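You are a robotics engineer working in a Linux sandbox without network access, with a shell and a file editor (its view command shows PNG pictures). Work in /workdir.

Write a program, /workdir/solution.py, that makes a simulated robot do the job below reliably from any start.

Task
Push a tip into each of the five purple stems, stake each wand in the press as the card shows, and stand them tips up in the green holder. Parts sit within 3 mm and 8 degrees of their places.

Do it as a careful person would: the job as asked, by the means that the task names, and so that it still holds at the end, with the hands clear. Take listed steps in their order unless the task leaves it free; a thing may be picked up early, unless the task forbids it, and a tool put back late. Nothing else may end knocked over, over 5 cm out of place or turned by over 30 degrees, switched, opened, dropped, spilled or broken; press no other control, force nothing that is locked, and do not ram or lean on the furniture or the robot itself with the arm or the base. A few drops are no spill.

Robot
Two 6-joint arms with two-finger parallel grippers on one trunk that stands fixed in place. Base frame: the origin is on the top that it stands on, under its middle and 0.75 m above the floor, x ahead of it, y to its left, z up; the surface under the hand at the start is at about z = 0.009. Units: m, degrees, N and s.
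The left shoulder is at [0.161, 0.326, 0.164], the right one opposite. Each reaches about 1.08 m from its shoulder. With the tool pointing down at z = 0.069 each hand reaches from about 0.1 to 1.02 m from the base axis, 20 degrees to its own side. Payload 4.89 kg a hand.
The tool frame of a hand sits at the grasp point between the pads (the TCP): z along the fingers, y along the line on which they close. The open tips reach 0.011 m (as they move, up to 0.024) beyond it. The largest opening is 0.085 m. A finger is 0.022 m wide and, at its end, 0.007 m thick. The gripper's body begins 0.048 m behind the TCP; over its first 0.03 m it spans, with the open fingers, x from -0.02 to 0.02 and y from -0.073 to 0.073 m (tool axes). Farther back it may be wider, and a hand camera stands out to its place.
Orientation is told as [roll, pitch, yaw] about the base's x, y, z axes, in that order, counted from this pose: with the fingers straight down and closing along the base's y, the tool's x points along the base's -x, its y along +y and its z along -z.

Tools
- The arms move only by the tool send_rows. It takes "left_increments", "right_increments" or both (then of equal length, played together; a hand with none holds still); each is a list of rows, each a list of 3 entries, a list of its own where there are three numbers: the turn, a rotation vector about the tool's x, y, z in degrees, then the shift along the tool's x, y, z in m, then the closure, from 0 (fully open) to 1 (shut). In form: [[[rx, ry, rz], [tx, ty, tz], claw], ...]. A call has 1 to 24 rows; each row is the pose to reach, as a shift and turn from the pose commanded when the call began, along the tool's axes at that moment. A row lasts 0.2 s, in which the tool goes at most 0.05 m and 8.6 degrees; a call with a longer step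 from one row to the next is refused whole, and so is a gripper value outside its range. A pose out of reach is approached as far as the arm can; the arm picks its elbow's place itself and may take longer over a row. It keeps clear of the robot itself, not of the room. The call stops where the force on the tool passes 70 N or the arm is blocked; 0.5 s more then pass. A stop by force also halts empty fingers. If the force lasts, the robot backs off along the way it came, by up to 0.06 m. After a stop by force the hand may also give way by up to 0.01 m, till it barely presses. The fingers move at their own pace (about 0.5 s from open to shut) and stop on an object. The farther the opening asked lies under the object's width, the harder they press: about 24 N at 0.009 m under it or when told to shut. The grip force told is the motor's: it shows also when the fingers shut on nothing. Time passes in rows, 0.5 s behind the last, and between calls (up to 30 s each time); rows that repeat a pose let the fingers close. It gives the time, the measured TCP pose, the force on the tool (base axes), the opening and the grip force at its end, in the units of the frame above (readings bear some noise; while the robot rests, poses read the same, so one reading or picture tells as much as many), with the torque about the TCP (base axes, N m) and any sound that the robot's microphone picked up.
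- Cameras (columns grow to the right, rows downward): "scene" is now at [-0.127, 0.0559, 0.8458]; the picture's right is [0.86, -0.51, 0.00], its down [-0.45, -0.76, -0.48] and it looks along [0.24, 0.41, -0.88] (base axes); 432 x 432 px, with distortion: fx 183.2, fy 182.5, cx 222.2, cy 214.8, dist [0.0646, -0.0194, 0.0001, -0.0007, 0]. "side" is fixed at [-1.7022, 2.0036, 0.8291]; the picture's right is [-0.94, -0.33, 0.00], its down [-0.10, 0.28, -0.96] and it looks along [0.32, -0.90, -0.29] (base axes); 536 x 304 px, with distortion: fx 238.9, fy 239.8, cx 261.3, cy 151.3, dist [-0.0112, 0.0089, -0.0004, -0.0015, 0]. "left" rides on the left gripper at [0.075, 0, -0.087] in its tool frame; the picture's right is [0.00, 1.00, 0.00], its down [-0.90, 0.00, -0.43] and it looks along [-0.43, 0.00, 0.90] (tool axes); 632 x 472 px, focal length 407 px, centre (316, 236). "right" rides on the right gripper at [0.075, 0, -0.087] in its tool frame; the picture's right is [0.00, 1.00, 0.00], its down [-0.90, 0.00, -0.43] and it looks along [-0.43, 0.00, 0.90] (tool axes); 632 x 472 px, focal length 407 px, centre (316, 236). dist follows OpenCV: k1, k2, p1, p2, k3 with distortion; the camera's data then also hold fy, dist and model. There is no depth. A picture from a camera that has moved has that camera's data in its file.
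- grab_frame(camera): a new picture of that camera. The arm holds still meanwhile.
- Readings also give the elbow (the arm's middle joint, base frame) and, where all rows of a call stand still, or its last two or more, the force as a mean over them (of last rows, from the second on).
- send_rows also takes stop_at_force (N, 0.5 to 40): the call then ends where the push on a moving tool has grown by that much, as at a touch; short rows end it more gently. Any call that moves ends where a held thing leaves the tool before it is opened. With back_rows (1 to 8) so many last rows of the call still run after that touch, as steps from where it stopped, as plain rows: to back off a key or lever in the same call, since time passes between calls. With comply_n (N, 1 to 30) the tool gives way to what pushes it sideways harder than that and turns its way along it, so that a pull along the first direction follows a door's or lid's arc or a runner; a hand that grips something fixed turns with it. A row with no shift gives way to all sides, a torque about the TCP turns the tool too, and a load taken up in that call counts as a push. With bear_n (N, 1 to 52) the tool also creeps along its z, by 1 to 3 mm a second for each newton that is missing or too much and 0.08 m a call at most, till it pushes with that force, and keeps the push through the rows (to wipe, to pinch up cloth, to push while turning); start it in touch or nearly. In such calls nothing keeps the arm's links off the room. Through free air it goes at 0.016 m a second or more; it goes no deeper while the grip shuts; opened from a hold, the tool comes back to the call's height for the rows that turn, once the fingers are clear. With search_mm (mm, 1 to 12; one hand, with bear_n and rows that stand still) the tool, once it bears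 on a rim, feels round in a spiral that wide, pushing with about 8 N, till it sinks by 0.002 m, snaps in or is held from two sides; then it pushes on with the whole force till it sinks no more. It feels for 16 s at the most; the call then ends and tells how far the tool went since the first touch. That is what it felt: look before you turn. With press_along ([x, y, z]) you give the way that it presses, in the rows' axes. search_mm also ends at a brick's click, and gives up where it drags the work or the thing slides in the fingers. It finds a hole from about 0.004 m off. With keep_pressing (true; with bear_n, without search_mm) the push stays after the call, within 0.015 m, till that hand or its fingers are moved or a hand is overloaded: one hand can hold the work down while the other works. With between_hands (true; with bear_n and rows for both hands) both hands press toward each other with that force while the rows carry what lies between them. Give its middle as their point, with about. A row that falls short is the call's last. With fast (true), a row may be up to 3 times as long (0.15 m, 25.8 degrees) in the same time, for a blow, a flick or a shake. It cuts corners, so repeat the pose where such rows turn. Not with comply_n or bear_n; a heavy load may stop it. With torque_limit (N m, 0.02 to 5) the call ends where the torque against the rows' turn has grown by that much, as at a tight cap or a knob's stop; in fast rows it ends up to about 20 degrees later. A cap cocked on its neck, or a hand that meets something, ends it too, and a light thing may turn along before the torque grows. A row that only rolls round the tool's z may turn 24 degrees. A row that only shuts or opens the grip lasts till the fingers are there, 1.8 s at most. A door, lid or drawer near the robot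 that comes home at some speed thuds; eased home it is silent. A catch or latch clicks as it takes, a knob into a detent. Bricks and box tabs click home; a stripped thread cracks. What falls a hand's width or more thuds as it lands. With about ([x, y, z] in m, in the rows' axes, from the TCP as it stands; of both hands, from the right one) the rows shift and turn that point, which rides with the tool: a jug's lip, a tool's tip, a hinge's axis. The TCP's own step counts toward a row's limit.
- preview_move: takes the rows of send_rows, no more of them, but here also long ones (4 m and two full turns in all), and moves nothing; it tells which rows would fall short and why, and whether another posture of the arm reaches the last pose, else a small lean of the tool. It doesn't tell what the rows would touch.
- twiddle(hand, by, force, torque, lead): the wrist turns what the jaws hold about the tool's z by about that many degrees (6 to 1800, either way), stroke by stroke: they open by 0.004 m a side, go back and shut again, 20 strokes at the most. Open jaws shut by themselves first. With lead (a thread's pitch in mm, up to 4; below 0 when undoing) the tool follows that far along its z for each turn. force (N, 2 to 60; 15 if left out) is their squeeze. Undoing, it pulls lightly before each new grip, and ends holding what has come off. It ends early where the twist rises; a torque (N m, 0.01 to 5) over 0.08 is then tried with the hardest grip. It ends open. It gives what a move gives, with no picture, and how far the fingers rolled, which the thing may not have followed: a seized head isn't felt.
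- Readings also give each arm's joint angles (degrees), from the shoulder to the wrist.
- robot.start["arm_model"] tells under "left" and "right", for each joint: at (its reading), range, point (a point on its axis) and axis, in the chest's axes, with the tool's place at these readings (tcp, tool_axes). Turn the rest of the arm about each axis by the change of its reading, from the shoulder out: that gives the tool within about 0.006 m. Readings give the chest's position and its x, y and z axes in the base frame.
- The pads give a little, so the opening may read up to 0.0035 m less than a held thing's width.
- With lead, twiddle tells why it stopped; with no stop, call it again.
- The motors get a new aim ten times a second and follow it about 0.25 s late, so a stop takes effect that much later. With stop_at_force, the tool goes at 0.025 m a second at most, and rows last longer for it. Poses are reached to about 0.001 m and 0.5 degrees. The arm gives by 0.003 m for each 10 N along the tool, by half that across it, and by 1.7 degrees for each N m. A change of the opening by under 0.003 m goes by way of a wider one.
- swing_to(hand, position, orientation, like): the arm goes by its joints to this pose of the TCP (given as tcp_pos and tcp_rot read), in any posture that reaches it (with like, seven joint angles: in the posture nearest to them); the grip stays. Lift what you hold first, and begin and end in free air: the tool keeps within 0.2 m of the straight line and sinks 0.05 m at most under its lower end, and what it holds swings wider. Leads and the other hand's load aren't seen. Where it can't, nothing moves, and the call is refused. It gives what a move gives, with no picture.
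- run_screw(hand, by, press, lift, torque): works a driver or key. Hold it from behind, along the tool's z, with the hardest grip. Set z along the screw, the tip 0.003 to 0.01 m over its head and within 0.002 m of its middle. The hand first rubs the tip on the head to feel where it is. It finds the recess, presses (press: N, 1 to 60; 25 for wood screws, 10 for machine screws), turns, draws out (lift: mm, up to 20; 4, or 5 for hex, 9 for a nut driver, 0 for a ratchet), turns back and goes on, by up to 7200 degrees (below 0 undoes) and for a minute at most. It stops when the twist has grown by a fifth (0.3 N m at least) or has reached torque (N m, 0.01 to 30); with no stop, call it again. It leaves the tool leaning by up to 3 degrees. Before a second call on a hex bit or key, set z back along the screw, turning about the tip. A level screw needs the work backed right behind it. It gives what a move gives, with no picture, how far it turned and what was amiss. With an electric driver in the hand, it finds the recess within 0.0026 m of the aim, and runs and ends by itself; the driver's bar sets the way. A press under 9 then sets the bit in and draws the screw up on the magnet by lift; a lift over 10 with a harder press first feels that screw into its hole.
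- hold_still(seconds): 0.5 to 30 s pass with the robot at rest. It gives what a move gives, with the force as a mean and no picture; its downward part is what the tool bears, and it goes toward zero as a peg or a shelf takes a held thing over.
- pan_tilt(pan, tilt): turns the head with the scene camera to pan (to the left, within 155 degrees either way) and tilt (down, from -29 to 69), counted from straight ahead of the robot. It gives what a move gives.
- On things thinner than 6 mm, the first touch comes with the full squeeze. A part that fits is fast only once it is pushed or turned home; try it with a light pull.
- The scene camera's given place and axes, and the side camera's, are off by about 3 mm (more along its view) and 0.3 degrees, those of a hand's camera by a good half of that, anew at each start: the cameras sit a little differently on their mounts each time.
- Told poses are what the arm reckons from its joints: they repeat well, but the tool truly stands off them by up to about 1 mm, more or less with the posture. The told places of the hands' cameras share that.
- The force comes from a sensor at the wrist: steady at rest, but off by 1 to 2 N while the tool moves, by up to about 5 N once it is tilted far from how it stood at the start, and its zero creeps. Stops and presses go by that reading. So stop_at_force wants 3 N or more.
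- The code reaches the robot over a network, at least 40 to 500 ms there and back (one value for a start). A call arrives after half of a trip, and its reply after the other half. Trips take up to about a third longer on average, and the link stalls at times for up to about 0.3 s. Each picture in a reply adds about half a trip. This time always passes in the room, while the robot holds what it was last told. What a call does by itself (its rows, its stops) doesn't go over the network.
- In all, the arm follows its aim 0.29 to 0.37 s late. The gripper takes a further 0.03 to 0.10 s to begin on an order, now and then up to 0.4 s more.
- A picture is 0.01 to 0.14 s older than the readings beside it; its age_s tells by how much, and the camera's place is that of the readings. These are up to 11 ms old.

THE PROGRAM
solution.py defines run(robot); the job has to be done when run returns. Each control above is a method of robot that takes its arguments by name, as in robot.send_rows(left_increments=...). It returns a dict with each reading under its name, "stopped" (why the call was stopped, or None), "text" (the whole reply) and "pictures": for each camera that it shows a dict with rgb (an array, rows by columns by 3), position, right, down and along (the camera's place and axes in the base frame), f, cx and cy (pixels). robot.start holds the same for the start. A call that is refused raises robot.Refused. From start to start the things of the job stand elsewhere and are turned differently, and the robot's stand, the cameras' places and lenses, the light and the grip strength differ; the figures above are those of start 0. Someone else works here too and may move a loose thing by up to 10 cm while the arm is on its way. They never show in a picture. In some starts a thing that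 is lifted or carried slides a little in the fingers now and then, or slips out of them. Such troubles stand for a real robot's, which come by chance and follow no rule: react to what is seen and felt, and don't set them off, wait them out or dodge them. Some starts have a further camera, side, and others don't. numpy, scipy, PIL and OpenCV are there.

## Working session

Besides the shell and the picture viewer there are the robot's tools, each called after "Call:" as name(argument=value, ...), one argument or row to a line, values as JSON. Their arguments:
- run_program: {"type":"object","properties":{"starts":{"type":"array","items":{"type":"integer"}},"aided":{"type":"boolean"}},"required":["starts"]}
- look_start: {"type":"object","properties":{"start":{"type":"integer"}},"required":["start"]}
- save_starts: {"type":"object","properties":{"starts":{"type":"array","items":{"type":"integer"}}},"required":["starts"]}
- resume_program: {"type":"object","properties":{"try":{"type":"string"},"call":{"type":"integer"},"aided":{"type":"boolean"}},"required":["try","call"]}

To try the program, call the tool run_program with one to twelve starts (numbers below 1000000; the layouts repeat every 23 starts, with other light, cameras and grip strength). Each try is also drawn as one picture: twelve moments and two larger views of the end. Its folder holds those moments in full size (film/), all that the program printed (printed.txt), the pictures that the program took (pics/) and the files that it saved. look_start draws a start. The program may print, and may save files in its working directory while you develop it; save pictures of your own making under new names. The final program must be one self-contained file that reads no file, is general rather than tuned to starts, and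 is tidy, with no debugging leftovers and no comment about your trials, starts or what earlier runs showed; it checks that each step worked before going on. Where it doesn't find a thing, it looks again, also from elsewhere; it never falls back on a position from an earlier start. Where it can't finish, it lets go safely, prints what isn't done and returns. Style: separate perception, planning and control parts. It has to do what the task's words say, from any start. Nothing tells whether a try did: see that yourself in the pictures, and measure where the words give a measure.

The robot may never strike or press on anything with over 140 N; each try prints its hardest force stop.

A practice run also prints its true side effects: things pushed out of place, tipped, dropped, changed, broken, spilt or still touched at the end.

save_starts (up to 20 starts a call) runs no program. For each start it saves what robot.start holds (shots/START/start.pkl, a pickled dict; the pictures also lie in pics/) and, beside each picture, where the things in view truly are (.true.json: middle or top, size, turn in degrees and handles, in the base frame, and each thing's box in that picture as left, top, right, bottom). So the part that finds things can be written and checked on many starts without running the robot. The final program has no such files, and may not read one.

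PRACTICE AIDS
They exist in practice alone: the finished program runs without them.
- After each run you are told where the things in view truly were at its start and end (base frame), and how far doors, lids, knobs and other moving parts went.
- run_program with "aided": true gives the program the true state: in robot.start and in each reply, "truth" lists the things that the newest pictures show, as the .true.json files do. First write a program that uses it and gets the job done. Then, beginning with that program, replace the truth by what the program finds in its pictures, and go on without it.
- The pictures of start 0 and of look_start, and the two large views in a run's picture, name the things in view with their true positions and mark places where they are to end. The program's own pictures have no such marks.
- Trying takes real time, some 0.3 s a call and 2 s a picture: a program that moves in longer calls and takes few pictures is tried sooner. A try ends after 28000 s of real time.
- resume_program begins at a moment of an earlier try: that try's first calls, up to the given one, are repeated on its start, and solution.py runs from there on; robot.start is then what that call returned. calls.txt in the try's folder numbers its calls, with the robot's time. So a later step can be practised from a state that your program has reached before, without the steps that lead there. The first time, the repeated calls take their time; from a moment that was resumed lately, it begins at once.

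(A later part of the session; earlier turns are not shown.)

```bash
cd /workdir && cat src/22_parts.py src/30_kin.py
```

```text
STEM_SOLIDS = [np.r_[drum(CAP_R - 0.0007, 0, CAP_LEN), drum(CAP_R, 0.0007, CAP_LEN)],
               drum(SHAFT_R, CAP_LEN, STEM_LEN - 0.0003)]
STEM_CORE = np.r_[drum(0.7 * CAP_R, 0.003, CAP_LEN - 0.002)[::6], np.outer(np.linspace(0.027, 0.051, 12), Z)]
STEM_ENDS = np.array([0, STEM_LEN])


def directions(count):
    """Unit vectors spread evenly over the sphere."""
    heights = np.linspace(-1, 1, count)
    return np.array([np.sqrt(1 - z * z) * heading(137.508 * k) + z * Z for k, z in enumerate(heights)])


def nudged(rod, values):
    """The rod shifted, and turned about a point near its middle."""
    pivot = rod.at(0.02)
    return Rod(rod.foot - pivot, rod.axis).moved(Pose.of(values).shifted(pivot))


def fit_stem(views, rod, spread, shown, reaches=(8, 4, 2.5, 2)):
    """The stem near this rod, and its fit."""
    fit = fit_outline(views, "purple", STEM_SOLIDS,
                      lambda values, view: view.camera.inverse() * rod_frame(nudged(rod, values)), spread, reaches, shown)
    return nudged(rod, fit.values), fit


def uncovered(rod, tipped):
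    """Tells which points of a stem are not down in a rack's hole, in the shade at its foot or behind its tip."""
    floor = RACK_TOP + 0.002 if rod.lean < 45 and rod.foot[2] > HOLE_FLOOR / 2 else 0.002
    top = STEM_LEN - 0.001 if tipped else np.inf
    return lambda points: (rod_frame(rod).apply(points)[:, 2] > floor) & (points[:, 2] < top)


def crossing(origins, rays):
    """The point nearest to all rays, and how far it is from the farthest."""
    flat = np.eye(3) - rays[:, :, None] * rays[:, None, :]
    point = np.linalg.solve(flat.sum(0) + 1e-9 * np.eye(3), np.einsum("kij,kj->i", flat, origins))
    return point, norm(np.einsum("kij,kj->ki", flat, point - origins)).max()


class Shadow:
    """What is purple in a view, leaving out the drawings on the card."""

    def __init__(self, view, card):
        self.view = view
        mask = ndimage.binary_closing(view.mask("purple"), iterations=2)
        for patch in blobs(ndimage.binary_fill_holes(mask) & ~mask, 1):
            mask[patch[:, 1], patch[:, 0]] = np.median(view.rgb[patch[:, 1], patch[:, 0]]) < 50
        self.mask = mask.astype(np.float32)
        self.open = np.zeros(mask.shape, np.uint8)
        self.open[2:-2, 2:-2] = 1
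        self.hide(view.tool, gripper_solids(view.gap))
        self.hide(card, [np.array([(share * CARD_RISE[0], y, share * CARD_RISE[1])
                                   for share in np.linspace(0.25, 1, 12)
                                   for y in np.linspace(-CARD_HALF, CARD_HALF, 20)])])

    def hide(self, pose, solids):
        for solid in solids:
            seen = self.view.camera.local(pose.apply(solid))
            pixels = self.view.pixels(seen[seen[:, 2] > 0.01])
            if len(pixels) > 2:
                cv2.fillConvexPoly(self.open, cv2.convexHull(np.round(pixels).astype(np.int32)), 0)

    def caps(self):
        """For each thick spot, the ray to it and how far off it would be if it were a cap."""
        depth = cv2.GaussianBlur(ndimage.distance_transform_edt(self.mask), (0, 0), 1.5)
        spots = np.argwhere((depth > 4) & (depth == ndimage.maximum_filter(depth, 11)))
        return [(self.view.rays(spot[::-1])[0], CAP_R * self.view.focal[0] / (depth[tuple(spot)] + 1)) for spot in spots]

    def votes(self, points):
        """For each point 1 on purple, -1 off it and 0 out of sight."""
        seen = self.view.camera.local(points)
        pixels = self.view.pixels(seen)
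        return (2 * sample(self.mask, pixels) - 1) * sample(self.open, pixels) * self.view.unscreened(seen)

    def vote(self, rod):
        return self.votes(rod_frame(rod).apply(STEM_CORE)).mean()


def guess_stems(shadows):
    """Rods where two views agree on a cap, each pointing the way that is most purple."""
    caps = [(shadow.view.camera.p, *cap) for shadow in shadows for cap in shadow.caps()]
    ways = directions(700)
    for pair in itertools.combinations(caps, 2):
        origins, rays, ranges = (np.array(part) for part in zip(*pair))
        if norm(origins[0] - origins[1]) < 0.03:
            continue
        middle, miss = crossing(origins, rays)
        sizes = norm(middle - origins) / ranges
        if miss < 0.003 and 0 < middle[2] < 0.12 and sizes.min() > 0.55 and sizes.max() < 1.7:
            shafts = middle + ways[:, None] * np.linspace(0.014, 0.041, 10)[:, None]
            scores = sum(shadow.votes(shafts).mean(1) for shadow in shadows)
            axis = ways[np.argmax(np.where(shafts[:, -1, 2] > -0.002, scores, -np.inf))]
            yield Rod(middle - CAP_LEN / 2 * axis, axis)


def parallax(views, point):
    """The widest angle between the lines of sight to the point."""
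    return max((angle_between(point - a.camera.p, point - b.camera.p) for a in views for b in views), default=0)


def resting_poses(rod):
    """Poses with the cap near this rod's in which a stem stands or lies flat on the bench, the plate or a rack."""
    cap = rod.at(CAP_LEN / 2)
    for level, (axis, height) in itertools.product(LEVELS, ((Z, CAP_LEN / 2), (unit(rod.axis * (1, 1, 0)), CAP_R))):
        if abs(cap[2] - level - height) < 0.007 and angle_between(axis, rod.axis) < 50:
            yield Rod(np.r_[cap[:2], level + height] - CAP_LEN / 2 * axis, axis)


def likeliest_stem(views, guess, tipped):
    """The stem near the guess that fits the views best, rather one at rest than a leaning one; and its support."""
    rod, _ = fit_stem(views, guess, (0.003,) * 3 + (10,) * 3, uncovered(guess, tipped), (8, 4))
    rod, fit = fit_stem(views, rod, (0.003,) * 3 + (10,) * 3, uncovered(rod, tipped), (6, 3, 2))
    sunk = rod_frame(rod).apply(np.concatenate(STEM_SOLIDS))[:, 2].min() < -0.003
    results = [(rod, 0 if sunk else fit.support() - 0.06)]
    for resting in resting_poses(rod):
        resting, fit = fit_stem(views, resting, (0.003, 0.003, 0.0003, 0, 0, 5), uncovered(resting, tipped), (8, 5, 3, 2))
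        results.append((resting, fit.support()))
    return max(results, key=lambda result: result[1])


def find_stems(views, card, tipped):
    """Every stem that at least two of the views show, however it stands or lies."""
    shadows = [Shadow(view, card) for view in views]

    def votes(rod):
        return np.array([shadow.vote(rod) for shadow in shadows])

    def showing(rod, least):
        return list(itertools.compress(views, votes(rod) > least))

    stems = []
    for guess in sorted(guess_stems(shadows), key=lambda rod: -np.maximum(votes(rod), 0).sum()):
        if len(showing(guess, 0.1)) < 2:
            continue
        rod, support = likeliest_stem(showing(guess, 0), guess, tipped)
        log("   stem?", rod.foot.round(4), rod.axis.round(2), round(support, 2), votes(rod).round(1))  # dev
        if support > (0.48 if votes(rod).sum() > 1 else 0.7) and parallax(showing(rod, 0.2), rod.foot) > 15:
            stems.append(rod)
            for shadow in shadows:
                shadow.hide(rod_frame(rod), STEM_SOLIDS)
    return stems


def refit_stem(view, rod, tipped):
    """The stem as this one view shows it, if it is still within a few millimetres of the rod; else None."""
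    sight = unit(rod.at(CAP_LEN) - view.camera.p)
    sideways = unit(np.cross(sight, Z))
    ways = np.array([sideways, np.cross(sideways, sight if sight[2] > -0.45 else Z)])

    def moved(values):
        return nudged(rod, np.r_[values[:2] @ ways, values[2] * Z])

    fit = fit_outline([view], "purple", STEM_SOLIDS, lambda values, _: view.camera.inverse() * rod_frame(moved(values)),
                      (0.001, 0.001, 2), (9, 6, 4, 2.5, 2), uncovered(rod, tipped))
    supports = fit.support(), fit.support(CAP_LEN + 0.001, unseen=1), fit.support(STEM_LEN - 0.001, unseen=1)
    log("   refit", ((moved(fit.values).foot - rod.foot) * 1000).round(2), np.round(supports, 2), len(fit.points))  # dev
    return moved(fit.values) if supports[0] > 0.68 and min(supports) > 0.35 and len(fit.points) > 20 else None


def fit_held_stem(view, hold, tipped):
    """How the stem sits in the tool's frame, and whether it has slid from where it was gripped."""
    view = view.from_tool()
    around = view.project(hold.foot) + lattice(range(-45, 46, 5), range(-45, 46, 5))
    mirroring = sample(view.mask("green").astype(np.float32), around).mean() > 0.02
    low, high = CAP_LEN / 2 if mirroring else -np.inf, STEM_LEN - 0.001 * tipped

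    def fitted(rod, slide, twist):
        def purple(points):
            x, y, z = np.abs(rod_frame(rod).apply(points)).T
            lit = (x > PAD_HALF + 0.001) | (y < view.gap / 2 - 0.003) | (z > finger_reach(view.gap) + 0.001)
            return lit & (low < points[:, 2]) & (points[:, 2] < high)

        found, fit = fit_stem([view], rod, (slide, 0.0005, slide, 0.3, twist, 0.3), purple, (5, 3, 2))
        return found, fit.error() + 15 * norm(found.foot - hold.foot), len(fit.points)

    unmoved, error, count = fitted(hold, 0.0003, 0.3)
    log("   count", count)  # dev
    if count < 20:
        return hold, False
    slides = lattice(np.arange(-0.009, 0.007, 0.003), (0, 0.006, 0.012), (0, -15, 15)) if error > 1.5 else ()
    slid, least, _ = min((fitted(nudged(hold, (x, 0, z, 0, twist, 0)), 0.002, 3) for x, z, twist in slides),
                         key=lambda result: result[1], default=(hold, error, count))
    log("   held", round(error, 2), round(least, 2), ((slid.foot - hold.foot) * 1000).round(1), round(angle_between(slid.axis, hold.axis), 1))  # dev
    if least < min(1.5, error - 0.9) and max(norm(slid.at(STEM_ENDS) - hold.at(STEM_ENDS))) > 0.003:
        return slid, True
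    return (unmoved if error < 1.5 else hold), False


TIP_PROFILE = [(0.0021, SHANK_LEN), (0.0026, 0.011), (HEAD_R, 0.015), (0.0023, 0.021), (0.0012, TIP_LEN - 0.0004)]
TIP_SOLIDS = [drum(SHANK_R, 0.0002, SHANK_LEN), np.concatenate([drum(radius, z, z) for radius, z in TIP_PROFILE])]


def fit_tip(views, rod, spread, floor=-1.0, reaches=(4, 2.5, 2)):
    fit = fit_outline(views, "white", TIP_SOLIDS,
                      lambda values, view: view.camera.inverse() * rod_frame(nudged(rod, values)),
                      spread, reaches, lambda points: rod_frame(rod).apply(points)[:, 2] > floor)
    return nudged(rod, fit.values), fit


def streaks(view):
    """For each small bright streak, the rays to its two ends."""
    white = view.strength("white")
    above = cv2.morphologyEx(white, cv2.MORPH_TOPHAT, cv2.getStructuringElement(cv2.MORPH_ELLIPSE, (15, 15)))
    peak = cv2.dilate(above, np.ones((7, 7)))
    found = []
    for patch in blobs((above > 0.1 * white + 4) & (above > 0.45 * peak), 25):
        spreads, ways = np.linalg.eigh(np.cov(patch.T))
        along = (patch - patch.mean(0)) @ ways[:, 1]
        if spreads[1] > 4 * spreads[0] > 2 and np.ptp(along) < 80:
            found.append(view.rays(patch.mean(0) + np.outer([along.min(), along.max()], ways[:, 1])))
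    return found


def guess_tips(views):
    """Rods where two views agree on a bright streak of a tip's length."""
    sights = [(view.camera.p, streaks(view)) for view in views]
    for (first, some), (second, others) in itertools.combinations(sights, 2):
        for one, other, order in itertools.product(some, others, (1, -1)):
            if abs(unit(np.cross(one.sum(0), other.sum(0))) @ (first - second)) > 0.003:
                continue
            ends, misses = zip(*(crossing(np.array([first, second]), np.array(rays)) for rays in zip(one, other[::order])))
            middle, axis = np.mean(ends, axis=0), unit(ends[1] - ends[0])
            if max(misses) < 0.003 and 0.019 < norm(ends[1] - ends[0]) < 0.032 and -0.002 < middle[2] < 0.09:
                yield Rod(middle - TIP_LEN / 2 * axis, axis)


def bright_width(views, rod, lengths):
    """How wide the bright streak along the rod is at these lengths."""
    widths = []
    for view in views:
        points = rod.at(np.asarray(lengths))
        pixels = view.project(points)
        metre = 1000 * (view.project(points + 0.001 * unit(np.cross(rod.axis, points - view.camera.p))) - pixels)
        edges = [find_edges(view.strength("white"), pixels + side * 0.0016 * metre, side * unit(metre), 3)[0] for side in (1, -1)]
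        widths += list((0.0032 + sum(edges) / norm(metre))[in_sight(view, pixels)])
    return np.median(widths) if widths else np.inf


def shank_first(views, rod):
    """The rod or its reverse, whichever has the thinner end at its foot."""
    rods = (rod, Rod(rod.at(TIP_LEN), -rod.axis))
    log("   ends", [round(1000 * bright_width(views, rod, np.linspace(0.003, 0.005, 5)), 2) for rod in rods])  # dev
    return min(rods, key=lambda rod: bright_width(views, rod, np.linspace(0.003, 0.005, 5)))


def settled_tip(views, rod):
    """The tip laid flat, if it lies on the bench, the press's plate or a rack."""
    middle, axis = rod.at(TIP_LEN / 2), unit(rod.axis * (1, 1, 0))
    for level in HEAD_R + np.array(LEVELS):
        if abs(rod.axis[2]) < 0.17 and abs(middle[2] - level) < 0.002:
            flat = Rod(np.r_[middle[:2], level] - TIP_LEN / 2 * axis, axis)
            return fit_tip(views, flat, (0.001, 0.001, 0, 0, 0, 3))[0]
    return rod


def find_tips(views, known):
    """Every loose tip that at least two of the views show, away from the known capsules."""
    tips, taken = [], list(known)
    for guess in guess_tips(views):
        if Capsules(taken).distance(guess.at([TIP_LEN / 2]))[0] < 0.001:
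            continue
        rod, fit = fit_tip(views, guess, (0.002,) * 3 + (8,) * 3)
        if fit.support() > 0.7:
            rod, fit = fit_tip(views, shank_first(views, rod), (0.001,) * 3 + (4,) * 3)
            log("   tip?", rod.at(0.014).round(4), rod.axis.round(2), round(fit.support(), 2))  # dev
            taken += part_capsules(rod, TIP_LEN)
            tips += [settled_tip(views, rod)] if fit.support() > 0.8 else []
    return tips


def find_card(views, station):
    """The card's pose from the red line along its foot, or None."""
    usual = station * Pose(np.r_[CARD_FOOT, 0], np.eye(3))
    pixels = [(view, np.argwhere(view.mask("red"))[:, ::-1]) for view in views]
    points = usual.local(np.concatenate([np.zeros((0, 3))] + [
        view.on_level(some, CARD_LINE[2]) for view, some in pixels if len(some)]))
    points = points[(np.abs(points[:, 0]) < 0.12) & (np.abs(points[:, 1]) < CARD_HALF + 0.1)]
    if len(points) < 100:
        return None
    bands = []
    for angle in np.arange(-30, 30.1, 0.5):
        counts, edges = np.histogram(points @ heading(angle), np.arange(-0.2, 0.2, 0.001))
        counts = ndimage.gaussian_filter1d(counts.astype(float), 2)
        bands.append((counts.max(), angle, edges[np.argmax(counts)]))
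    _, angle, far = max(bands)
    spans = np.sort(points[np.abs(points @ heading(angle) - far) < 0.004] @ heading(angle + 90))
    line = max(np.split(spans, np.nonzero(np.diff(spans) > 0.015)[0] + 1), key=len)
    if np.ptp(line) < 0.08:
        return None
    end = spans[spans < line[0] + 2 * CARD_LINE[1]][-3]
< truncated lines 291-330 >
... = wrist - self.wrist_offset * left + self.wrist * link
        z = -np.sin(q[4]) * (np.sin(dip) * out + np.cos(dip) * Z) - np.cos(q[4]) * left
        x = np.sin(q[5]) * np.cross(z, link) - np.cos(q[5]) * link
        return left, elbow, wrist, centre, Pose(centre + self.tool * z, np.c_[x, np.cross(z, x), z])

    def pose(self, q):
        return self._chain(q)[-1]

    def joints(self, pose):
        """The joint angles that give the pose, or None."""
        z = pose.R[:, 2]
        centre = pose.p - self.tool * z - self.base
        radius = norm(centre[:2])
        if radius < self.wrist_offset + 0.02:
            return None
        pan = np.arctan2(centre[1], centre[0]) + np.arcsin(self.wrist_offset / radius)
        out = np.array([np.cos(pan), np.sin(pan), 0.0])
        dip = (np.arctan2(-z @ out, -z[2]) + np.pi) % (2 * np.pi) - np.pi
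        link = np.cos(dip) * out - np.sin(dip) * Z
        far, high = (centre - self.wrist * link) @ out, centre[2] - self.wrist * link[2]
        cosine = (far ** 2 + high ** 2 - self.upper ** 2 - self.fore ** 2) / (2 * self.upper * self.fore)
        if abs(cosine) > 1:
            return None
        elbow = np.arccos(cosine)
        lift = np.arctan2(far, high) - np.arctan2(self.fore * np.sin(elbow), self.upper + self.fore * cosine)
        bend = np.arccos(np.clip(z[0] * out[1] - z[1] * out[0], -1, 1))
        roll = np.arctan2(-pose.R[:, 1] @ link, -pose.R[:, 0] @ link)
        q = np.array([pan, lift, elbow, lift + elbow - dip, bend, roll])
        return q if np.all((q > self.LOW) & (q < self.HIGH)) else None

    def links(self, q):
        """Capsules (start, end, radius) from the arm's foot to its flange."""
        left, elbow, wrist, centre, pose = self._chain(q)
        side = -self.shoulder_offset * left
        bend = wrist - self.wrist_offset * left
        return [(self.base * [1, 1, 0], self.base - 0.09 * Z, 0.074),
                (self.base, self.base + 1.03 * side, 0.062),
                (self.base + side, elbow + side, 0.050),
                (elbow + 1.1 * side, elbow, 0.058),
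                (elbow, wrist, 0.042),
                (wrist + 0.01 * left, bend, 0.045),
                (bend + 0.2 * (bend - centre), centre, 0.045),
                (centre - 0.02 * pose.R[:, 2], centre + 0.07 * pose.R[:, 2], 0.043)]


@functools.lru_cache(256)
def finger_points(gap):
    """Points over both fingers, in the tool's frame."""
    end, inner = finger_reach(gap), gap / 2
    depths = np.r_[np.arange(0, 0.02, 0.0025), np.linspace(0.02, PAD_LEN, 5)]
    one = np.r_[lattice(np.linspace(-PAD_HALF, PAD_HALF, 7), [inner, inner + PAD_THICK], end - depths),
                lattice(np.linspace(-0.007, 0.007, 4), [inner + 0.013], end - 0.006 - depths)]
    return np.r_[one, one * [1, -1, 1]]


@functools.lru_cache(256)
def body_spheres(gap):
    """Spheres (x, y, z, radius) over the finger linkage, the body and the camera, in the tool's frame."""
    end, inner = finger_reach(gap), gap / 2
    knuckle = (0.056 + 0.11 * gap, -0.067 - 0.28 * gap)
    outer_link = np.linspace((inner + 0.025, end - 0.050), knuckle, 7)
    inner_link = np.linspace((inner + 0.008, end - 0.044), (0.013, -0.077), 7)
    spheres = []
    for link in (outer_link, inner_link):
        for k, (y, z) in enumerate(link):
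            half = 0.008 if k < 2 else 0.013
            spheres += [(x, side * y, z, 0.009) for x in (-half, 0, half) for side in (-1, 1)]
    spheres += [(0, y, -0.068, 0.022) for y in (-0.018, 0, 0.018)]
    spheres += [(0.022 * heading(a)[0], 0.022 * heading(a)[1], -0.112, 0.019) for a in range(0, 360, 45)]
    spheres += [(0, 0, z, 0.040) for z in (-0.13, -0.15)]
    spheres += [(-0.046, y, z, 0.016) for y in (-0.008, 0.008) for z in (-0.092, -0.113)]
    spheres += [(0.082, y, -0.099, 0.021) for y in (-0.012, 0.012)] + [(0.052, 0, -0.113, 0.014)]
    return np.array(spheres)


def capsule_spheres(capsules):
    return np.concatenate([np.c_[np.linspace(a, b, n), np.full(n, r)]
                           for a, b, r in capsules for n in [2 + int(norm(b - a) / r)]])


class Capsules:
    def __init__(self, capsules):
        self.starts, self.ends, self.radii = (np.array(part, float) for part in zip(*capsules))

    def distance(self, points):
        middle = points.mean(0)
        rough = segment_distance(middle[None], self.starts, self.ends)[0] - self.radii
        near = rough <= max(norm(points - middle).max() + 0.05, rough.min())
        return (segment_distance(points, self.starts[near], self.ends[near]) - self.radii[near]).min(1)


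def part_capsules(rod, length):
    """Capsules round a tip, a stem or a wand, told apart by their length."""
    if length == TIP_LEN:
        return [(rod.at(HEAD_R), rod.at(length - HEAD_R), HEAD_R)]
    return [(rod.at(0.005), rod.at(CAP_LEN - 0.005), CAP_R + 0.001), (rod.at(CAP_LEN), rod.at(length - 0.002), SHAFT_R)]


class Obstacles:
    """The station, the card, the loose parts and the rest of the robot, as a distance field."""

    def __init__(self, station, card, capsules=()):
        self.station = station
        boxes = press_boxes() + ROOM_BOXES
        for y in RACK_Y.values():
            boxes.append((*RACK_X, y - RACK_HALF, y + RACK_HALF, 0, RACK_TOP))
            boxes.append((RACK_X[0] - 0.024, RACK_X[1] + 0.024, y - 0.012, y + 0.012, 0, 0.002))
            boxes.append((RACK_X[0] - 0.018, RACK_X[1] + 0.018, y - 0.005, y + 0.005, 0, 0.005))
        self.boxes = np.array(boxes, float)
        self.capsules = Capsules(press_tubes(station) + list(capsules))
        self.card_face = card * Pose(np.zeros(3), turn(Y, angle_between(Z, (CARD_RISE[0], 0, CARD_RISE[1]))))
        self.card_box = np.array([[-0.002, 0.06, -CARD_HALF - 0.005, CARD_HALF + 0.005, 0, norm(CARD_RISE) + 0.004]])

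    def distance(self, points):
        local = self.station.local(points)
        middle = local.mean(0)
        rough = box_distance(middle[None], self.boxes)[0]
        near = rough <= max(norm(local - middle).max() + 0.05, rough.min())
        return np.minimum.reduce([box_distance(local, self.boxes[near]).min(1), self.capsules.distance(points),
                                  box_distance(self.card_face.local(points), self.card_box)[:, 0]])


class Planner:
    """Judges poses and finds ways for one arm among given obstacles."""

    BODY_MARGIN, ARM_MARGIN, SHOULDER_MARGIN = 0.003, 0.012, 0.026

    def __init__(self, arm, obstacles, gap, load=(), caution=0.0):
        self.arm, self.obstacles, self.guard = arm, obstacles, self.SHOULDER_MARGIN + caution
        self.fingers, self.body = finger_points(gap), body_spheres(gap)
        self.load = capsule_spheres(load) if load else None

    def rooms(self, pose):
        """The least room round the fingers, and round the rest of hand and arm; below zero where it can't be."""
        q = self.arm.joints(pose)
        if q is None:
            return -1.0, -1.0
        body, radii = pose.apply(self.body[:, :3]), self.body[:, 3]
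        room = (self.obstacles.distance(body) - radii).min() - self.BODY_MARGIN
        if room < -0.004:
            return room, room
        fingers, links = pose.apply(self.fingers), self.arm.links(q)
        limb = capsule_spheres(links[3:])
        return self.obstacles.distance(fingers).min(), min(
            room,
            (self.obstacles.distance(limb[:, :3]) - limb[:, 3]).min() - self.ARM_MARGIN,
            (Capsules(links[3:5]).distance(body) - radii).min() - self.ARM_MARGIN,
            (Capsules(links[:3]).distance(body) - radii).min() - self.guard,
            Capsules(links[:3]).distance(fingers).min() - self.guard)

    def load_room(self, pose):
        if self.load is None:
            return np.inf
        return (self.obstacles.distance(pose.apply(self.load[:, :3])) - self.load[:, 3]).min()

    def clearance(self, pose):
        return min(*self.rooms(pose), self.load_room(pose))

    def fitting(self, poses):
        """Those of the poses in which the corners of the pads are free; a quick first test."""
        corners = self.fingers[np.abs(self.fingers[:, 0]) == PAD_HALF][::13]
        rooms = self.obstacles.distance(np.concatenate([pose.apply(corners) for pose in poses])) if poses else []
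        return list(itertools.compress(poses, np.reshape(rooms, (-1, len(corners))).min(1) > 0.001))

    def strain(self, pose):
        """Zero in a comfortable posture, about one for each joint at its limit."""
        q = self.arm.joints(pose)
        slack = np.degrees(np.minimum(q - self.arm.LOW, self.arm.HIGH - q))
        return float((np.clip(1 - slack / [20, 15, 8, 15, 25, 12], 0, 1) ** 2).sum())

    def cost(self, pose, rise):
        """How awkward it is to come down to the pose from so far above it; infinite where that can't be done."""
        rooms, strain = np.full(2, np.inf), 0.0
        for share in (0, 1, 0.25, 0.6):
            stop = raised(pose, share * rise)
            rooms = np.minimum(rooms, self.rooms(stop))
            if rooms.min() < 0.001:
                return np.inf
            strain = max(strain, self.strain(stop))
        return 1.5 * (np.clip(1 - rooms / (0.005, 0.008), 0, 1) ** 2).sum() + strain

    def travel(self, start, goal):
        """The cost of the joints' way between two poses."""
        q0, q1 = self.arm.joints(start), self.arm.joints(goal)
        return 0.0 if q0 is None else 0.1 * norm(q1 - q0)

    def lookouts(self, target, bearing, tilt, distance):
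        """Free poses from which the camera sees the target from about this bearing and tilt, the nearest first."""
        changes = lattice(range(-45, 46, 15), (0, -10, 10, -20), (0, 0.04, 0.08))
        for swing, lean, back in changes[np.argsort(np.abs(changes) @ (1, 1.6, 450), kind="stable")]:
            pose = camera_pose(target, bearing + swing, tilt + lean, distance + back)
            if self.clearance(pose) > 0.012 and self.strain(pose) < 0.5:
                yield pose

    def _free(self, poses, margin):
        """Whether the arm gets along the poses smoothly and with this much room."""
        if any(self.clearance(poses[k]) < margin for k in sorted(range(len(poses)), key=lambda k: k % 8)):
            return False
        joints = [self.arm.joints(pose) for pose in poses]
        return all(q is not None for q in joints) and np.degrees(np.abs(np.diff(joints, axis=0))).max() < 12

    def _swing(self, start, goal, margin):
        """Free poses from start to goal, turned as the joints would turn them, in a line or in an arc; or None."""
        q0, q1 = self.arm.joints(start), self.arm.joints(goal)
        shares = np.linspace(0, 1, 2 + int(max(norm(goal.p - start.p) / 0.008, np.degrees(np.abs(q1 - q0)).max() / 2.5)))
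        arc = [self.arm.pose(q0 + share * (q1 - q0)) for share in shares]
        line = [Pose(start.p + share * (goal.p - start.p), pose.R) for share, pose in zip(shares, arc)]
        arc = [Pose(np.r_[a.p[:2], max(a.p[2], b.p[2])], a.R) for a, b in zip(arc, line)]
        return next((poses for poses in (line, arc) if self._free(poses, margin)), None)

    def _retreats(self, pose, margin):
        """Straight legs from the pose to where there is more room, the roomiest first."""
        ways = [Z, -pose.R[:, 2]] + [unit(heading(angle) + rise * Z) for angle in range(0, 360, 45) for rise in (0.2, 1.5)]
        ends = sorted((pose.shifted(far * way) for way in ways for far in (0.03, 0.08)), key=self.clearance, reverse=True)
        legs = (straight_line(pose, end) for end in ends if self.clearance(end) > 0.004)
        return list(itertools.islice((leg for leg in legs if self._free(leg, margin)), 4))

    def _detour(self, outs, ins):
        """Legs out along one retreat and in along another, by way of poses picked by chance; or None."""
        chance = np.random.default_rng(0)
        trees = [[leg] for leg in outs], [[leg] for leg in ins]
        q0, q1 = (self.arm.joints(legs[0][-1]) for legs in (outs, ins))
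        for tried in range(400):
            via = self.arm.pose(q0 + chance.random() * (q1 - q0) + chance.normal(0, 0.15 + tried / 1000, 6))
            if self.clearance(via) < 0.012:
                continue
            ways = []
            for tree in trees:
                for legs in sorted(tree, key=lambda legs: self.travel(legs[-1][-1], via))[:2]:
                    swing = self._swing(legs[-1][-1], via, 0.004)
                    if swing:
                        tree.append(legs + [swing])
                        ways.append(tree[-1])
                        break
            if len(ways) == 2:
                return ways[0] + [leg[::-1] for leg in ways[1][::-1]]
        return None

    def way(self, start, goal):
        """Legs of poses from start to goal: up, across and down, no higher than needed. None if there is no way."""
        low, top = sorted((start.p[2], goal.p[2]))
        levels = [low] + [top + rise for rise in (0, 0.02, 0.04, 0.07, 0.10, 0.14, 0.19, 0.25)]
        tightest = {start: min(self.clearance(start) - 0.001, 0.0), goal: -0.001}

        @functools.lru_cache(None)
        def rising(pose, level, margin):
            leg = straight_line(pose, raised(pose, max(level - pose.p[2], 0)))
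            return leg if self.clearance(leg[-1]) >= margin and self._free(leg, tightest[pose]) else None

        for margin, level in itertools.product((0.009, 0.004), levels):
            up, down = rising(start, level, margin), rising(goal, level, margin)
            swing = up and down and self._swing(up[-1], down[-1], margin)
            if swing:
                return [up, swing, down[::-1]]
        outs, ins = (self._retreats(pose, tightest[pose]) for pose in (start, goal))
        return self._detour(outs, ins) if outs and ins else None


def raised(pose, rise):
    """The pose so far above this one that a part between the fingers stays between them."""
    return pose.shifted(rise * unit(Z - pose.R[2, 1] * pose.R[:, 1]))


def carried(pose, rod, goal, hinge=None):
    """Where the pose gets to if it goes along with the rod to the goal, turned only about the hinge if there is one."""
    twist = np.cross(rod.axis, goal.axis)
    twist = twist if hinge is None else (twist @ hinge) * hinge
    axes = turn(twist, np.degrees(np.arctan2(norm(twist), rod.axis @ goal.axis)))
    return Pose(goal.foot + axes @ (pose.p - rod.foot), axes @ pose.R)


def probes(radius):
    """Level offsets at which to try a hole: none at first, then two rings."""
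    return [np.zeros(3)] + [size * radius * heading(angle + 30 * size) for size in (1, 2) for angle in range(0, 360, 60)]


def camera_pose(target, bearing, tilt, distance):
    """The tool's pose when its camera faces the target from this bearing, so far tilted from the vertical."""
    cos, sin = heading(tilt)[:2]
    along, right = -sin * heading(bearing) - cos * Z, np.cross(heading(bearing), Z)
    axes = np.c_[right, np.cross(along, right), along] @ CAMERA_MOUNT.R.T
    return Pose(target - distance * along - axes @ CAMERA_MOUNT.p, axes)
```

```bash
cd /workdir && cat src/31_grips.py src/32_world.py
```

```text
NARROW_ROLLS = (0, -12, 12)
WIDE_ROLLS = NARROW_ROLLS + (-24, 24, -36, 36, -50, 50)


def finger_end_pose(point, axes, gap):
    """The pose that puts the middle between the finger ends at the point."""
    return Pose(point - finger_reach(gap) * axes[:, 2], axes)


def height_over_trigger(pose):
    """How far the ends of the fingers that hold a cap are above the trigger; the pose is in the station's frame."""
    ends = pose.apply(lattice(np.linspace(-PAD_HALF, PAD_HALF, 100), [0], [finger_reach(2 * CAP_R)]))
    return ends[ends[:, 0] < TRIGGER_X[1], 2].min(initial=ends[:, 2].max()) - TRIGGER_TOP


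@functools.lru_cache(None)
def rolled(angle):
    return Pose(np.zeros(3), turn(Z, angle))


@dataclass(frozen=True, eq=False)
class Grip:
    """How the fingers hold a rod: the tool's pose in the rod's frame, and how far it may roll round a lying one."""
    tool: Pose
    width: float
    opening: float
    cost: float
    rolls: tuple = NARROW_ROLLS

    def poses(self, rod, rolls=None):
        """The grip from all round an upright rod, or from above a lying one."""
        frame, angles = rod_frame(rod), range(0, 360, 15) if abs(rod.axis[2]) > 0.86 else rolls or self.rolls
        return [pose for angle in angles for pose in [frame * rolled(angle) * self.tool] if pose.R[2, 2] < 0.01]

    @property
    def fingers(self):
        return self.tool.apply(finger_points(self.width))


def slanted_axes(slant):
    """Tool axes in a rod's frame. At slant 0 the fingers come end on over its top, at 90 square to it; above 0 the
    camera is on the side of its top, below 0 on the side of its foot."""
    cos, sin = heading(abs(slant))[:2]
    closing, ahead = (X if slant < 0 else -X), -sin * Y - cos * Z
    return np.c_[np.cross(closing, ahead), closing, ahead]


def side_grip(slant, along, beyond, width, opening, cost):
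    """The grip that has the middle of the finger ends so far along the rod and so far beyond its axis."""
    return Grip(finger_end_pose(along * Z - beyond * Y, slanted_axes(slant), width), width, opening, cost)


def shaft_grips(rod):
    """Grips on the shaft with which a stem or a wand can be stood in a hole."""
    slants, best = ((0, 15, 30, 45, 60), 0) if rod.lean < 30 else ((15, 25, 35, 45, 55, 65, 75), rod.lean / 2)
    places = [(0.036, 0, 0.021, 0), (0.036, 0, 0.013, 0.6)]
    places += [(0.046, aside, 0.0105, 1.2 + 50 * abs(aside)) for aside in ((0, -0.005, 0.005) if rod.lean < 30 else (0,))]
    grips = []
    for slant, side, (along, aside, opening, cost) in itertools.product(slants, (1, -1), places):
        cos, sin = heading(slant)[:2]
        beyond = min(0.004 * sin, 0.0065 - PAD_HALF * cos) if rod.lean > 60 else 0.002 * sin + aside
        if (slant or side > 0) and (slant < 20 or not aside):
            grips.append(side_grip(side * slant, along, beyond, 2 * SHAFT_R, opening,
                                   abs(slant - best) / 50 + 0.2 * (side > 0 and slant > 20) + cost))
    return grips


def cap_grips():
    """Grips on the cap that keep the fingers off the trigger while the wand lies in the press."""
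    grips = []
    for slant in (60, 55, 50, 45, 40):
        cos, sin = heading(slant)[:2]
        start, corner = (0.0138, 0.0182) if slant == 60 else (0.0145, 0.007 / cos)
        ahead = corner - PAD_HALF
        grips.append(side_grip(slant, start + ahead * sin, ahead * cos, 2 * CAP_R, 0.028, (60 - slant) / 60))
    return grips


def staking_grips():
    """Grips on the cap, so deep that the fingers trip the trigger just as the wand lies flat in the groove."""
    return [side_grip(70, 0.0206, 0.0070, 2 * CAP_R, 0.028, 0), side_grip(66, 0.0203, 0.0057, 2 * CAP_R, 0.028, 0.8)]


def tip_grips(rod):
    """Grips on a tip's head that leave its shank free."""
    if rod.lean < 30:
        return [side_grip(slant, 0.013 + 0.005 * sin, 0.002 * sin, 2 * HEAD_R, 0.015, abs(slant) / 40 + 0.1 * (slant > 0))
                for slant in (0, 10, -10, 20, -20, 30, -30, 45, -45, 60, -60) for sin in [abs(heading(slant)[1])]]
    return [side_grip(side * slant, 0.020 - 0.002 * cos, 0.0015 - PAD_HALF * cos, 2 * HEAD_R, opening,
                      (90 - slant) / 30 + 0.2 * (side < 0) + cost)
            for slant in (90, 85, 75, 65, 55, 45) for cos in [heading(slant)[0]] for side in (1, -1)
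            for opening, cost in ((0.015, 0), (0.010, 0.6))]


def loose_grips(rod, length):
    """Any grip with which a part can be taken out of a tight spot: from the side, or by its two ends."""
    if length == TIP_LEN:
        spots = [(0.017, HEAD_R, 0), (0.009, HEAD_R, 0.4), (0.024, HEAD_R, 0.6)]
        spans, depths, skews = [(TIP_LEN, 0.0012), (TIP_LEN, 0)], [(0.0015, 0)], range(-80, 81, 10)
    else:
        spots = [(0.0105, CAP_R, 0), (0.003, CAP_R, 0.5), (0.018, CAP_R, 0.4), (0.034, SHAFT_R, 0.2),
                 (0.050, SHAFT_R, 0.7)] + [(0.066, HEAD_R, 1.0)] * (length == WAND_LEN)
        spans, depths, skews = [(CAP_LEN, -0.004), (length, 0.003)], [(0.005, 0), (0.002, 0.5)], (0, -10, 10)
    grips = []
    for (along, radius, cost), (depth, shallow), aside, slant in itertools.product(
            spots, depths, (0, -0.008, 0.008), [-0.1, *range(-180, 181, 5)]):
        axes = slanted_axes(slant)
        grip = Grip(finger_end_pose(along * Z + axes @ (aside, 0, depth), axes, 2 * radius), 2 * radius, 2 * radius + 0.006,
                    abs(abs(slant) - rod.lean) / 60 + cost + shallow + 40 * abs(aside), WIDE_ROLLS)
        _, up, ahead = grip.fingers.T
        if length == TIP_LEN or radius == CAP_R or not np.any((ahead < CAP_LEN + 0.002) & (np.abs(up) < CAP_R + 0.002)):
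            grips.append(grip)
    for (span, depth), skew, aside, side in itertools.product(spans, skews, (0, -0.005, 0.005, -0.0098, 0.0098), (1, -1)):
        axes, width = turn(Y, skew) @ np.c_[side * X, side * Z, -Y], np.abs(heading(skew)) @ (span, 2 * HEAD_R, 0)
        grips.append(Grip(finger_end_pose(span / 2 * Z + axes @ (aside, 0, depth), axes, width), width, width + 0.007,
                          0.8 + 10 * span + 40 * abs(aside) + 0.5 * (depth == 0) + abs(heading(2 * skew)[1]), WIDE_ROLLS))
    return grips


@dataclass(frozen=True, eq=False)
class Goal:
    """Where a part is to go. grips(rod) gives the grips that serve, targets(grip) pairs of rod and cost.
    With no targets, the part is only to be gripped."""
    grips: Callable
    targets: Callable = None


@dataclass(frozen=True, eq=False)
class Transfer:
    """How a part is moved: the grip, the tool's poses at both ends, and where the part is let go."""
    grip: Grip
    pick: Pose
    place: Pose
    target: Rod
    cost: float

    @property
    def frees(self):
        """Whether it only takes the part out of a tight spot."""
        return self.grip.rolls == WIDE_ROLLS


def plan_transfer(arm, obstacles, start, rod, goal, failed=()):
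    """The easiest transfer of the rod to the goal, or None. Grips like those that have failed count as hard."""
    def likeness(pose):
        return sum(np.exp(-norm(pose.p - other.p) / 0.02 - norm((pose.R - other.R).ravel())) for other in failed)

    best = Transfer(None, None, None, None, np.inf)
    for grip in sorted(goal.grips(rod), key=lambda grip: grip.cost):
        if grip.cost + 0.3 >= best.cost:
            break
        planner = Planner(arm, obstacles, grip.opening)
        picks = [(cost + grip.cost + 0.5 * planner.travel(start, pose) + 3 * likeness(pose), pose)
                 for pose in planner.fitting(grip.poses(rod)) for cost in [planner.cost(pose, HOVER)] if cost < best.cost]
        least, easiest = min(picks, key=lambda pick: pick[0], default=(np.inf, None))
        if goal.targets is None and least < best.cost:
            best = Transfer(grip, easiest, easiest, rod, least)
        for target, extra in goal.targets(grip) if least < best.cost else ():
            for place in grip.poses(target, NARROW_ROLLS) if least + extra < best.cost else ():
                cost = extra + planner.cost(place, HOVER)
                for pick_cost, pick in picks if least + cost < best.cost else ():
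                    total = cost + pick_cost + planner.travel(pick, place)
                    if total < best.cost:
                        best = Transfer(grip, pick, place, target, total)
    return best if best.grip else None


@dataclass(eq=False)
class Part:
    rod: Rod
    length: float
    staked: bool = False
    lost: bool = False
    setbacks: int = 0
    dead_ends: int = 0
    failed_grips: list = field(default_factory=list)


def reclaim(parts, rods):
    """Puts the lost ones of the parts at the nearest of the rods. Gives the rods that are left over."""
    lost = [part for part in parts if part.lost]
    distances = np.reshape([norm(rod.foot - part.rod.foot) for part in lost for rod in rods], (len(lost), len(rods)))
    rows, columns = linear_sum_assignment(distances)
    for row, column in zip(rows, columns):
        lost[row].rod, lost[row].lost = rods[column], False
    return [rod for column, rod in enumerate(rods) if column not in columns]


class World:
    """What is known of the station and the parts."""

    def __init__(self, arm, station, body):
        self.arm, self.body = arm, body
        self.station, self.card = station, station * Pose(np.r_[CARD_FOOT, 0] - 0.04 * X, np.eye(3))
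        self.stems, self.tips, self.stem_count = [], [], WANDS

    def all_known(self):
        return len(self.stems) == self.stem_count and not any(part.lost for part in self.stems + self.tips)

    def give_up_lost(self):
        self.stems, self.tips = ([part for part in parts if not part.lost] for parts in (self.stems, self.tips))
        self.stem_count = len(self.stems)

    def rack(self, colour):
        return self.station * Pose(RACK_Y[colour] * Y, np.eye(3))

    def holes(self, colour):
        """Where parts stand in the rack."""
        floor = RACK_TOP - SHANK_LEN if colour == "black" else HOLE_FLOOR
        return [Rod(self.rack(colour).apply((x, 0, floor)), Z) for x in HOLE_X]

    def groove(self):
        """Where a wand lies in the press."""
        return Rod(np.array([STOP_X - WAND_LEN, GROOVE_Y, GROOVE_Z]), X).moved(self.station)

    def stands_in(self, part, colour):
        return not part.lost and part.rod.lean < 6 and any(
            norm(part.rod.foot - hole.foot) < 0.003 for hole in self.holes(colour))

    def finished(self, part):
        return part.staked and self.stands_in(part, "green")

    def in_press(self, rod):
        groove = self.groove()
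        return norm(rod.foot - groove.foot) < 0.012 and angle_between(rod.axis, groove.axis) < 12

    def capsules(self, *without):
        return [capsule for part in self.stems + self.tips if part not in without and not part.lost
                for capsule in part_capsules(part.rod, part.length)]

    def obstacles(self, *without):
        return Obstacles(self.station, self.card, self.body + self.capsules(*without))

    def free_holes(self, colour, without=None):
        others = Capsules(self.body + self.capsules(without))
        return [hole for hole in self.holes(colour) if others.distance(hole.at([0.012, 0.025])).min() > CAP_R + 0.002]

    def standing(self, holes):
        """The goal of standing a stem or a wand in one of the holes, rather an early one."""
        def targets(grip):
            short = max(RACK_TOP - HOLE_FLOOR + 0.0015 - grip.fingers[:, 2].min(), 0.0015)
            return [(Rod(hole.at(short), Z), 0.25 * k) for k, hole in enumerate(holes)]

        return Goal(lambda rod: cap_grips() if self.in_press(rod) else shaft_grips(rod), targets)

    def laying(self):
        """The goal of holding a wand over the groove, tip down and a little short of the stop."""
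        rod = Rod(self.groove().at(-0.0025) + 0.008 * Z, self.station.R @ turn(Y, 2) @ X)
        return Goal(lambda _: staking_grips(), lambda _: [(rod, 0)])

    @staticmethod
    def tipping(stem):
        return Goal(tip_grips, lambda grip: [(Rod(stem.rod.at(STEM_LEN - SHANK_LEN), Z), 0)])

    def plan(self, start, part, goal):
        return plan_transfer(self.arm, self.obstacles(part), start, part.rod, goal, part.failed_grips)

    def clear_spots(self, part):
        """Places on the bench where the part can lie with room round it, the roomiest first."""
        obstacles, spots = self.obstacles(part), []
        places = self.station.apply(lattice(np.arange(-0.16, 0.23, 0.03), np.arange(-0.24, BENCH_EDGE - 0.07, 0.02), [0.024]))
        places = places[(obstacles.distance(places) > 0.022) & (norm((places - self.arm.base)[:, :2]) > 0.18)]
        height = 0.001 + (HEAD_R if part.length == TIP_LEN else CAP_R)
        for place, angle in itertools.product(places, range(0, 360, 30)):
            rod = Rod(place - 0.015 * heading(angle), heading(angle))
            if obstacles.distance(rod.at(np.linspace(0, part.length, 5))).min() > 0.022:
                room = obstacles.distance(rod.at([-0.03, 0.03, 0.09]) + 0.056 * Z).min()
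                spots.append((room - 0.05 * norm(place - part.rod.foot), Rod(np.r_[rod.foot[:2], height], rod.axis)))
        return [rod for _, rod in sorted(spots, key=lambda spot: -spot[0])]

    def plan_freeing(self, start, part, goal):
        """A transfer that lays the part where it can be taken up for the goal, or else at least be gripped with ease."""
        def easiest(grips):
            return sorted(grips, key=lambda grip: grip.cost)[:8]

        lying, spots = Rod(np.zeros(3), X), self.clear_spots(part)
        direct, handy = easiest(goal.grips(lying)), easiest(loose_grips(lying, part.length))
        return (self.plan(start, part, self.freeing(start, part, spots, Goal(lambda _: direct, goal.targets)))
                or self.plan(start, part, self.freeing(start, part, spots, Goal(lambda _: handy))))

    def freeing(self, start, part, spots, sequel):
        """The goal of laying the part on one of the spots from which it can be taken on to the sequel."""
        obstacles = self.obstacles(part)

        @functools.lru_cache(None)
        def onward(spot):
            transfer = plan_transfer(self.arm, obstacles, start, Rod(spot.foot - 0.001 * Z, spot.axis), sequel)
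            return transfer.cost if transfer else np.inf

        def targets(grip):
            planner = Planner(self.arm, obstacles, grip.opening)
            reached = (spot for spot in spots if any(planner.cost(pose, HOVER) < 1 for pose in grip.poses(spot, [0])))
            useful = (spot for spot in itertools.islice(reached, 60) if onward(spot) < 3)
            return [(spot, 0.3 * onward(spot)) for spot in itertools.islice(useful, 2)]

        return Goal(lambda rod: loose_grips(rod, part.length), targets)

    def setting_down(self, planner, start, part, hold):
        """Poses that have the held part, tilted as it is, a little above a clear spot."""
        rod = hold.moved(start)
        for spot in self.clear_spots(part):
            pose = Pose(start.p, turn(Z, bearing_of(spot.axis) - bearing_of(rod.axis)) @ start.R)
            ends = hold.moved(pose).at(np.array([0, part.length]))
            pose = pose.shifted(np.r_[(spot.at(part.length / 2) - ends.mean(0))[:2], 0.03 - ends[:, 2].min()])
            if planner.cost(pose.shifted(-0.012 * Z), HOVER) < 1:
                yield pose

    def reserved_grip(self, start, part, loose):
        """Of the grips that would get the stem if the other loose ones were gone, the best, as a transfer."""
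        obstacles = self.obstacles(*loose)
        return (plan_transfer(self.arm, obstacles, start, part.rod, Goal(shaft_grips))
                or plan_transfer(self.arm, obstacles, start, part.rod, Goal(lambda rod: loose_grips(rod, STEM_LEN))))

    def harmless_holes(self, part, reserved):
        """The free yellow holes in which the stem would be least in the way of the reserved grips."""
        def harm(hole):
            obstacles = Obstacles(self.station, self.card, part_capsules(hole, STEM_LEN))
            return sum(Planner(self.arm, obstacles, transfer.grip.opening).cost(transfer.pick, HOVER) == np.inf
                       for other, transfer in reserved.items() if transfer and other is not part)

        harms = {hole: harm(hole) for hole in self.free_holes("yellow", part)}
        return [hole for hole in harms if harms[hole] == min(harms.values())]

    def plan_racking(self, start, loose):
        """Which of the loose stems to move next, and how. Those in tight spots go first, while there is most room."""
        reserved = {part: self.reserved_grip(start, part, loose) for part in loose}
        order = sorted(filter(reserved.get, loose), key=lambda part: part.setbacks - reserved[part].cost - part.rod.lean / 45)
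        for part in order:
            goal = self.standing(self.harmless_holes(part, reserved))
            transfer = (self.plan_freeing if reserved[part].frees else self.plan)(start, part, goal)
            if transfer and (transfer.frees or transfer.cost < reserved[part].cost + 1.3):
                return part, transfer
        for plan, part in itertools.product((self.plan, self.plan_freeing), order):
            transfer = plan(start, part, self.standing(self.free_holes("yellow", part)))
            if transfer:
                return part, transfer
        return loose[0], None
```

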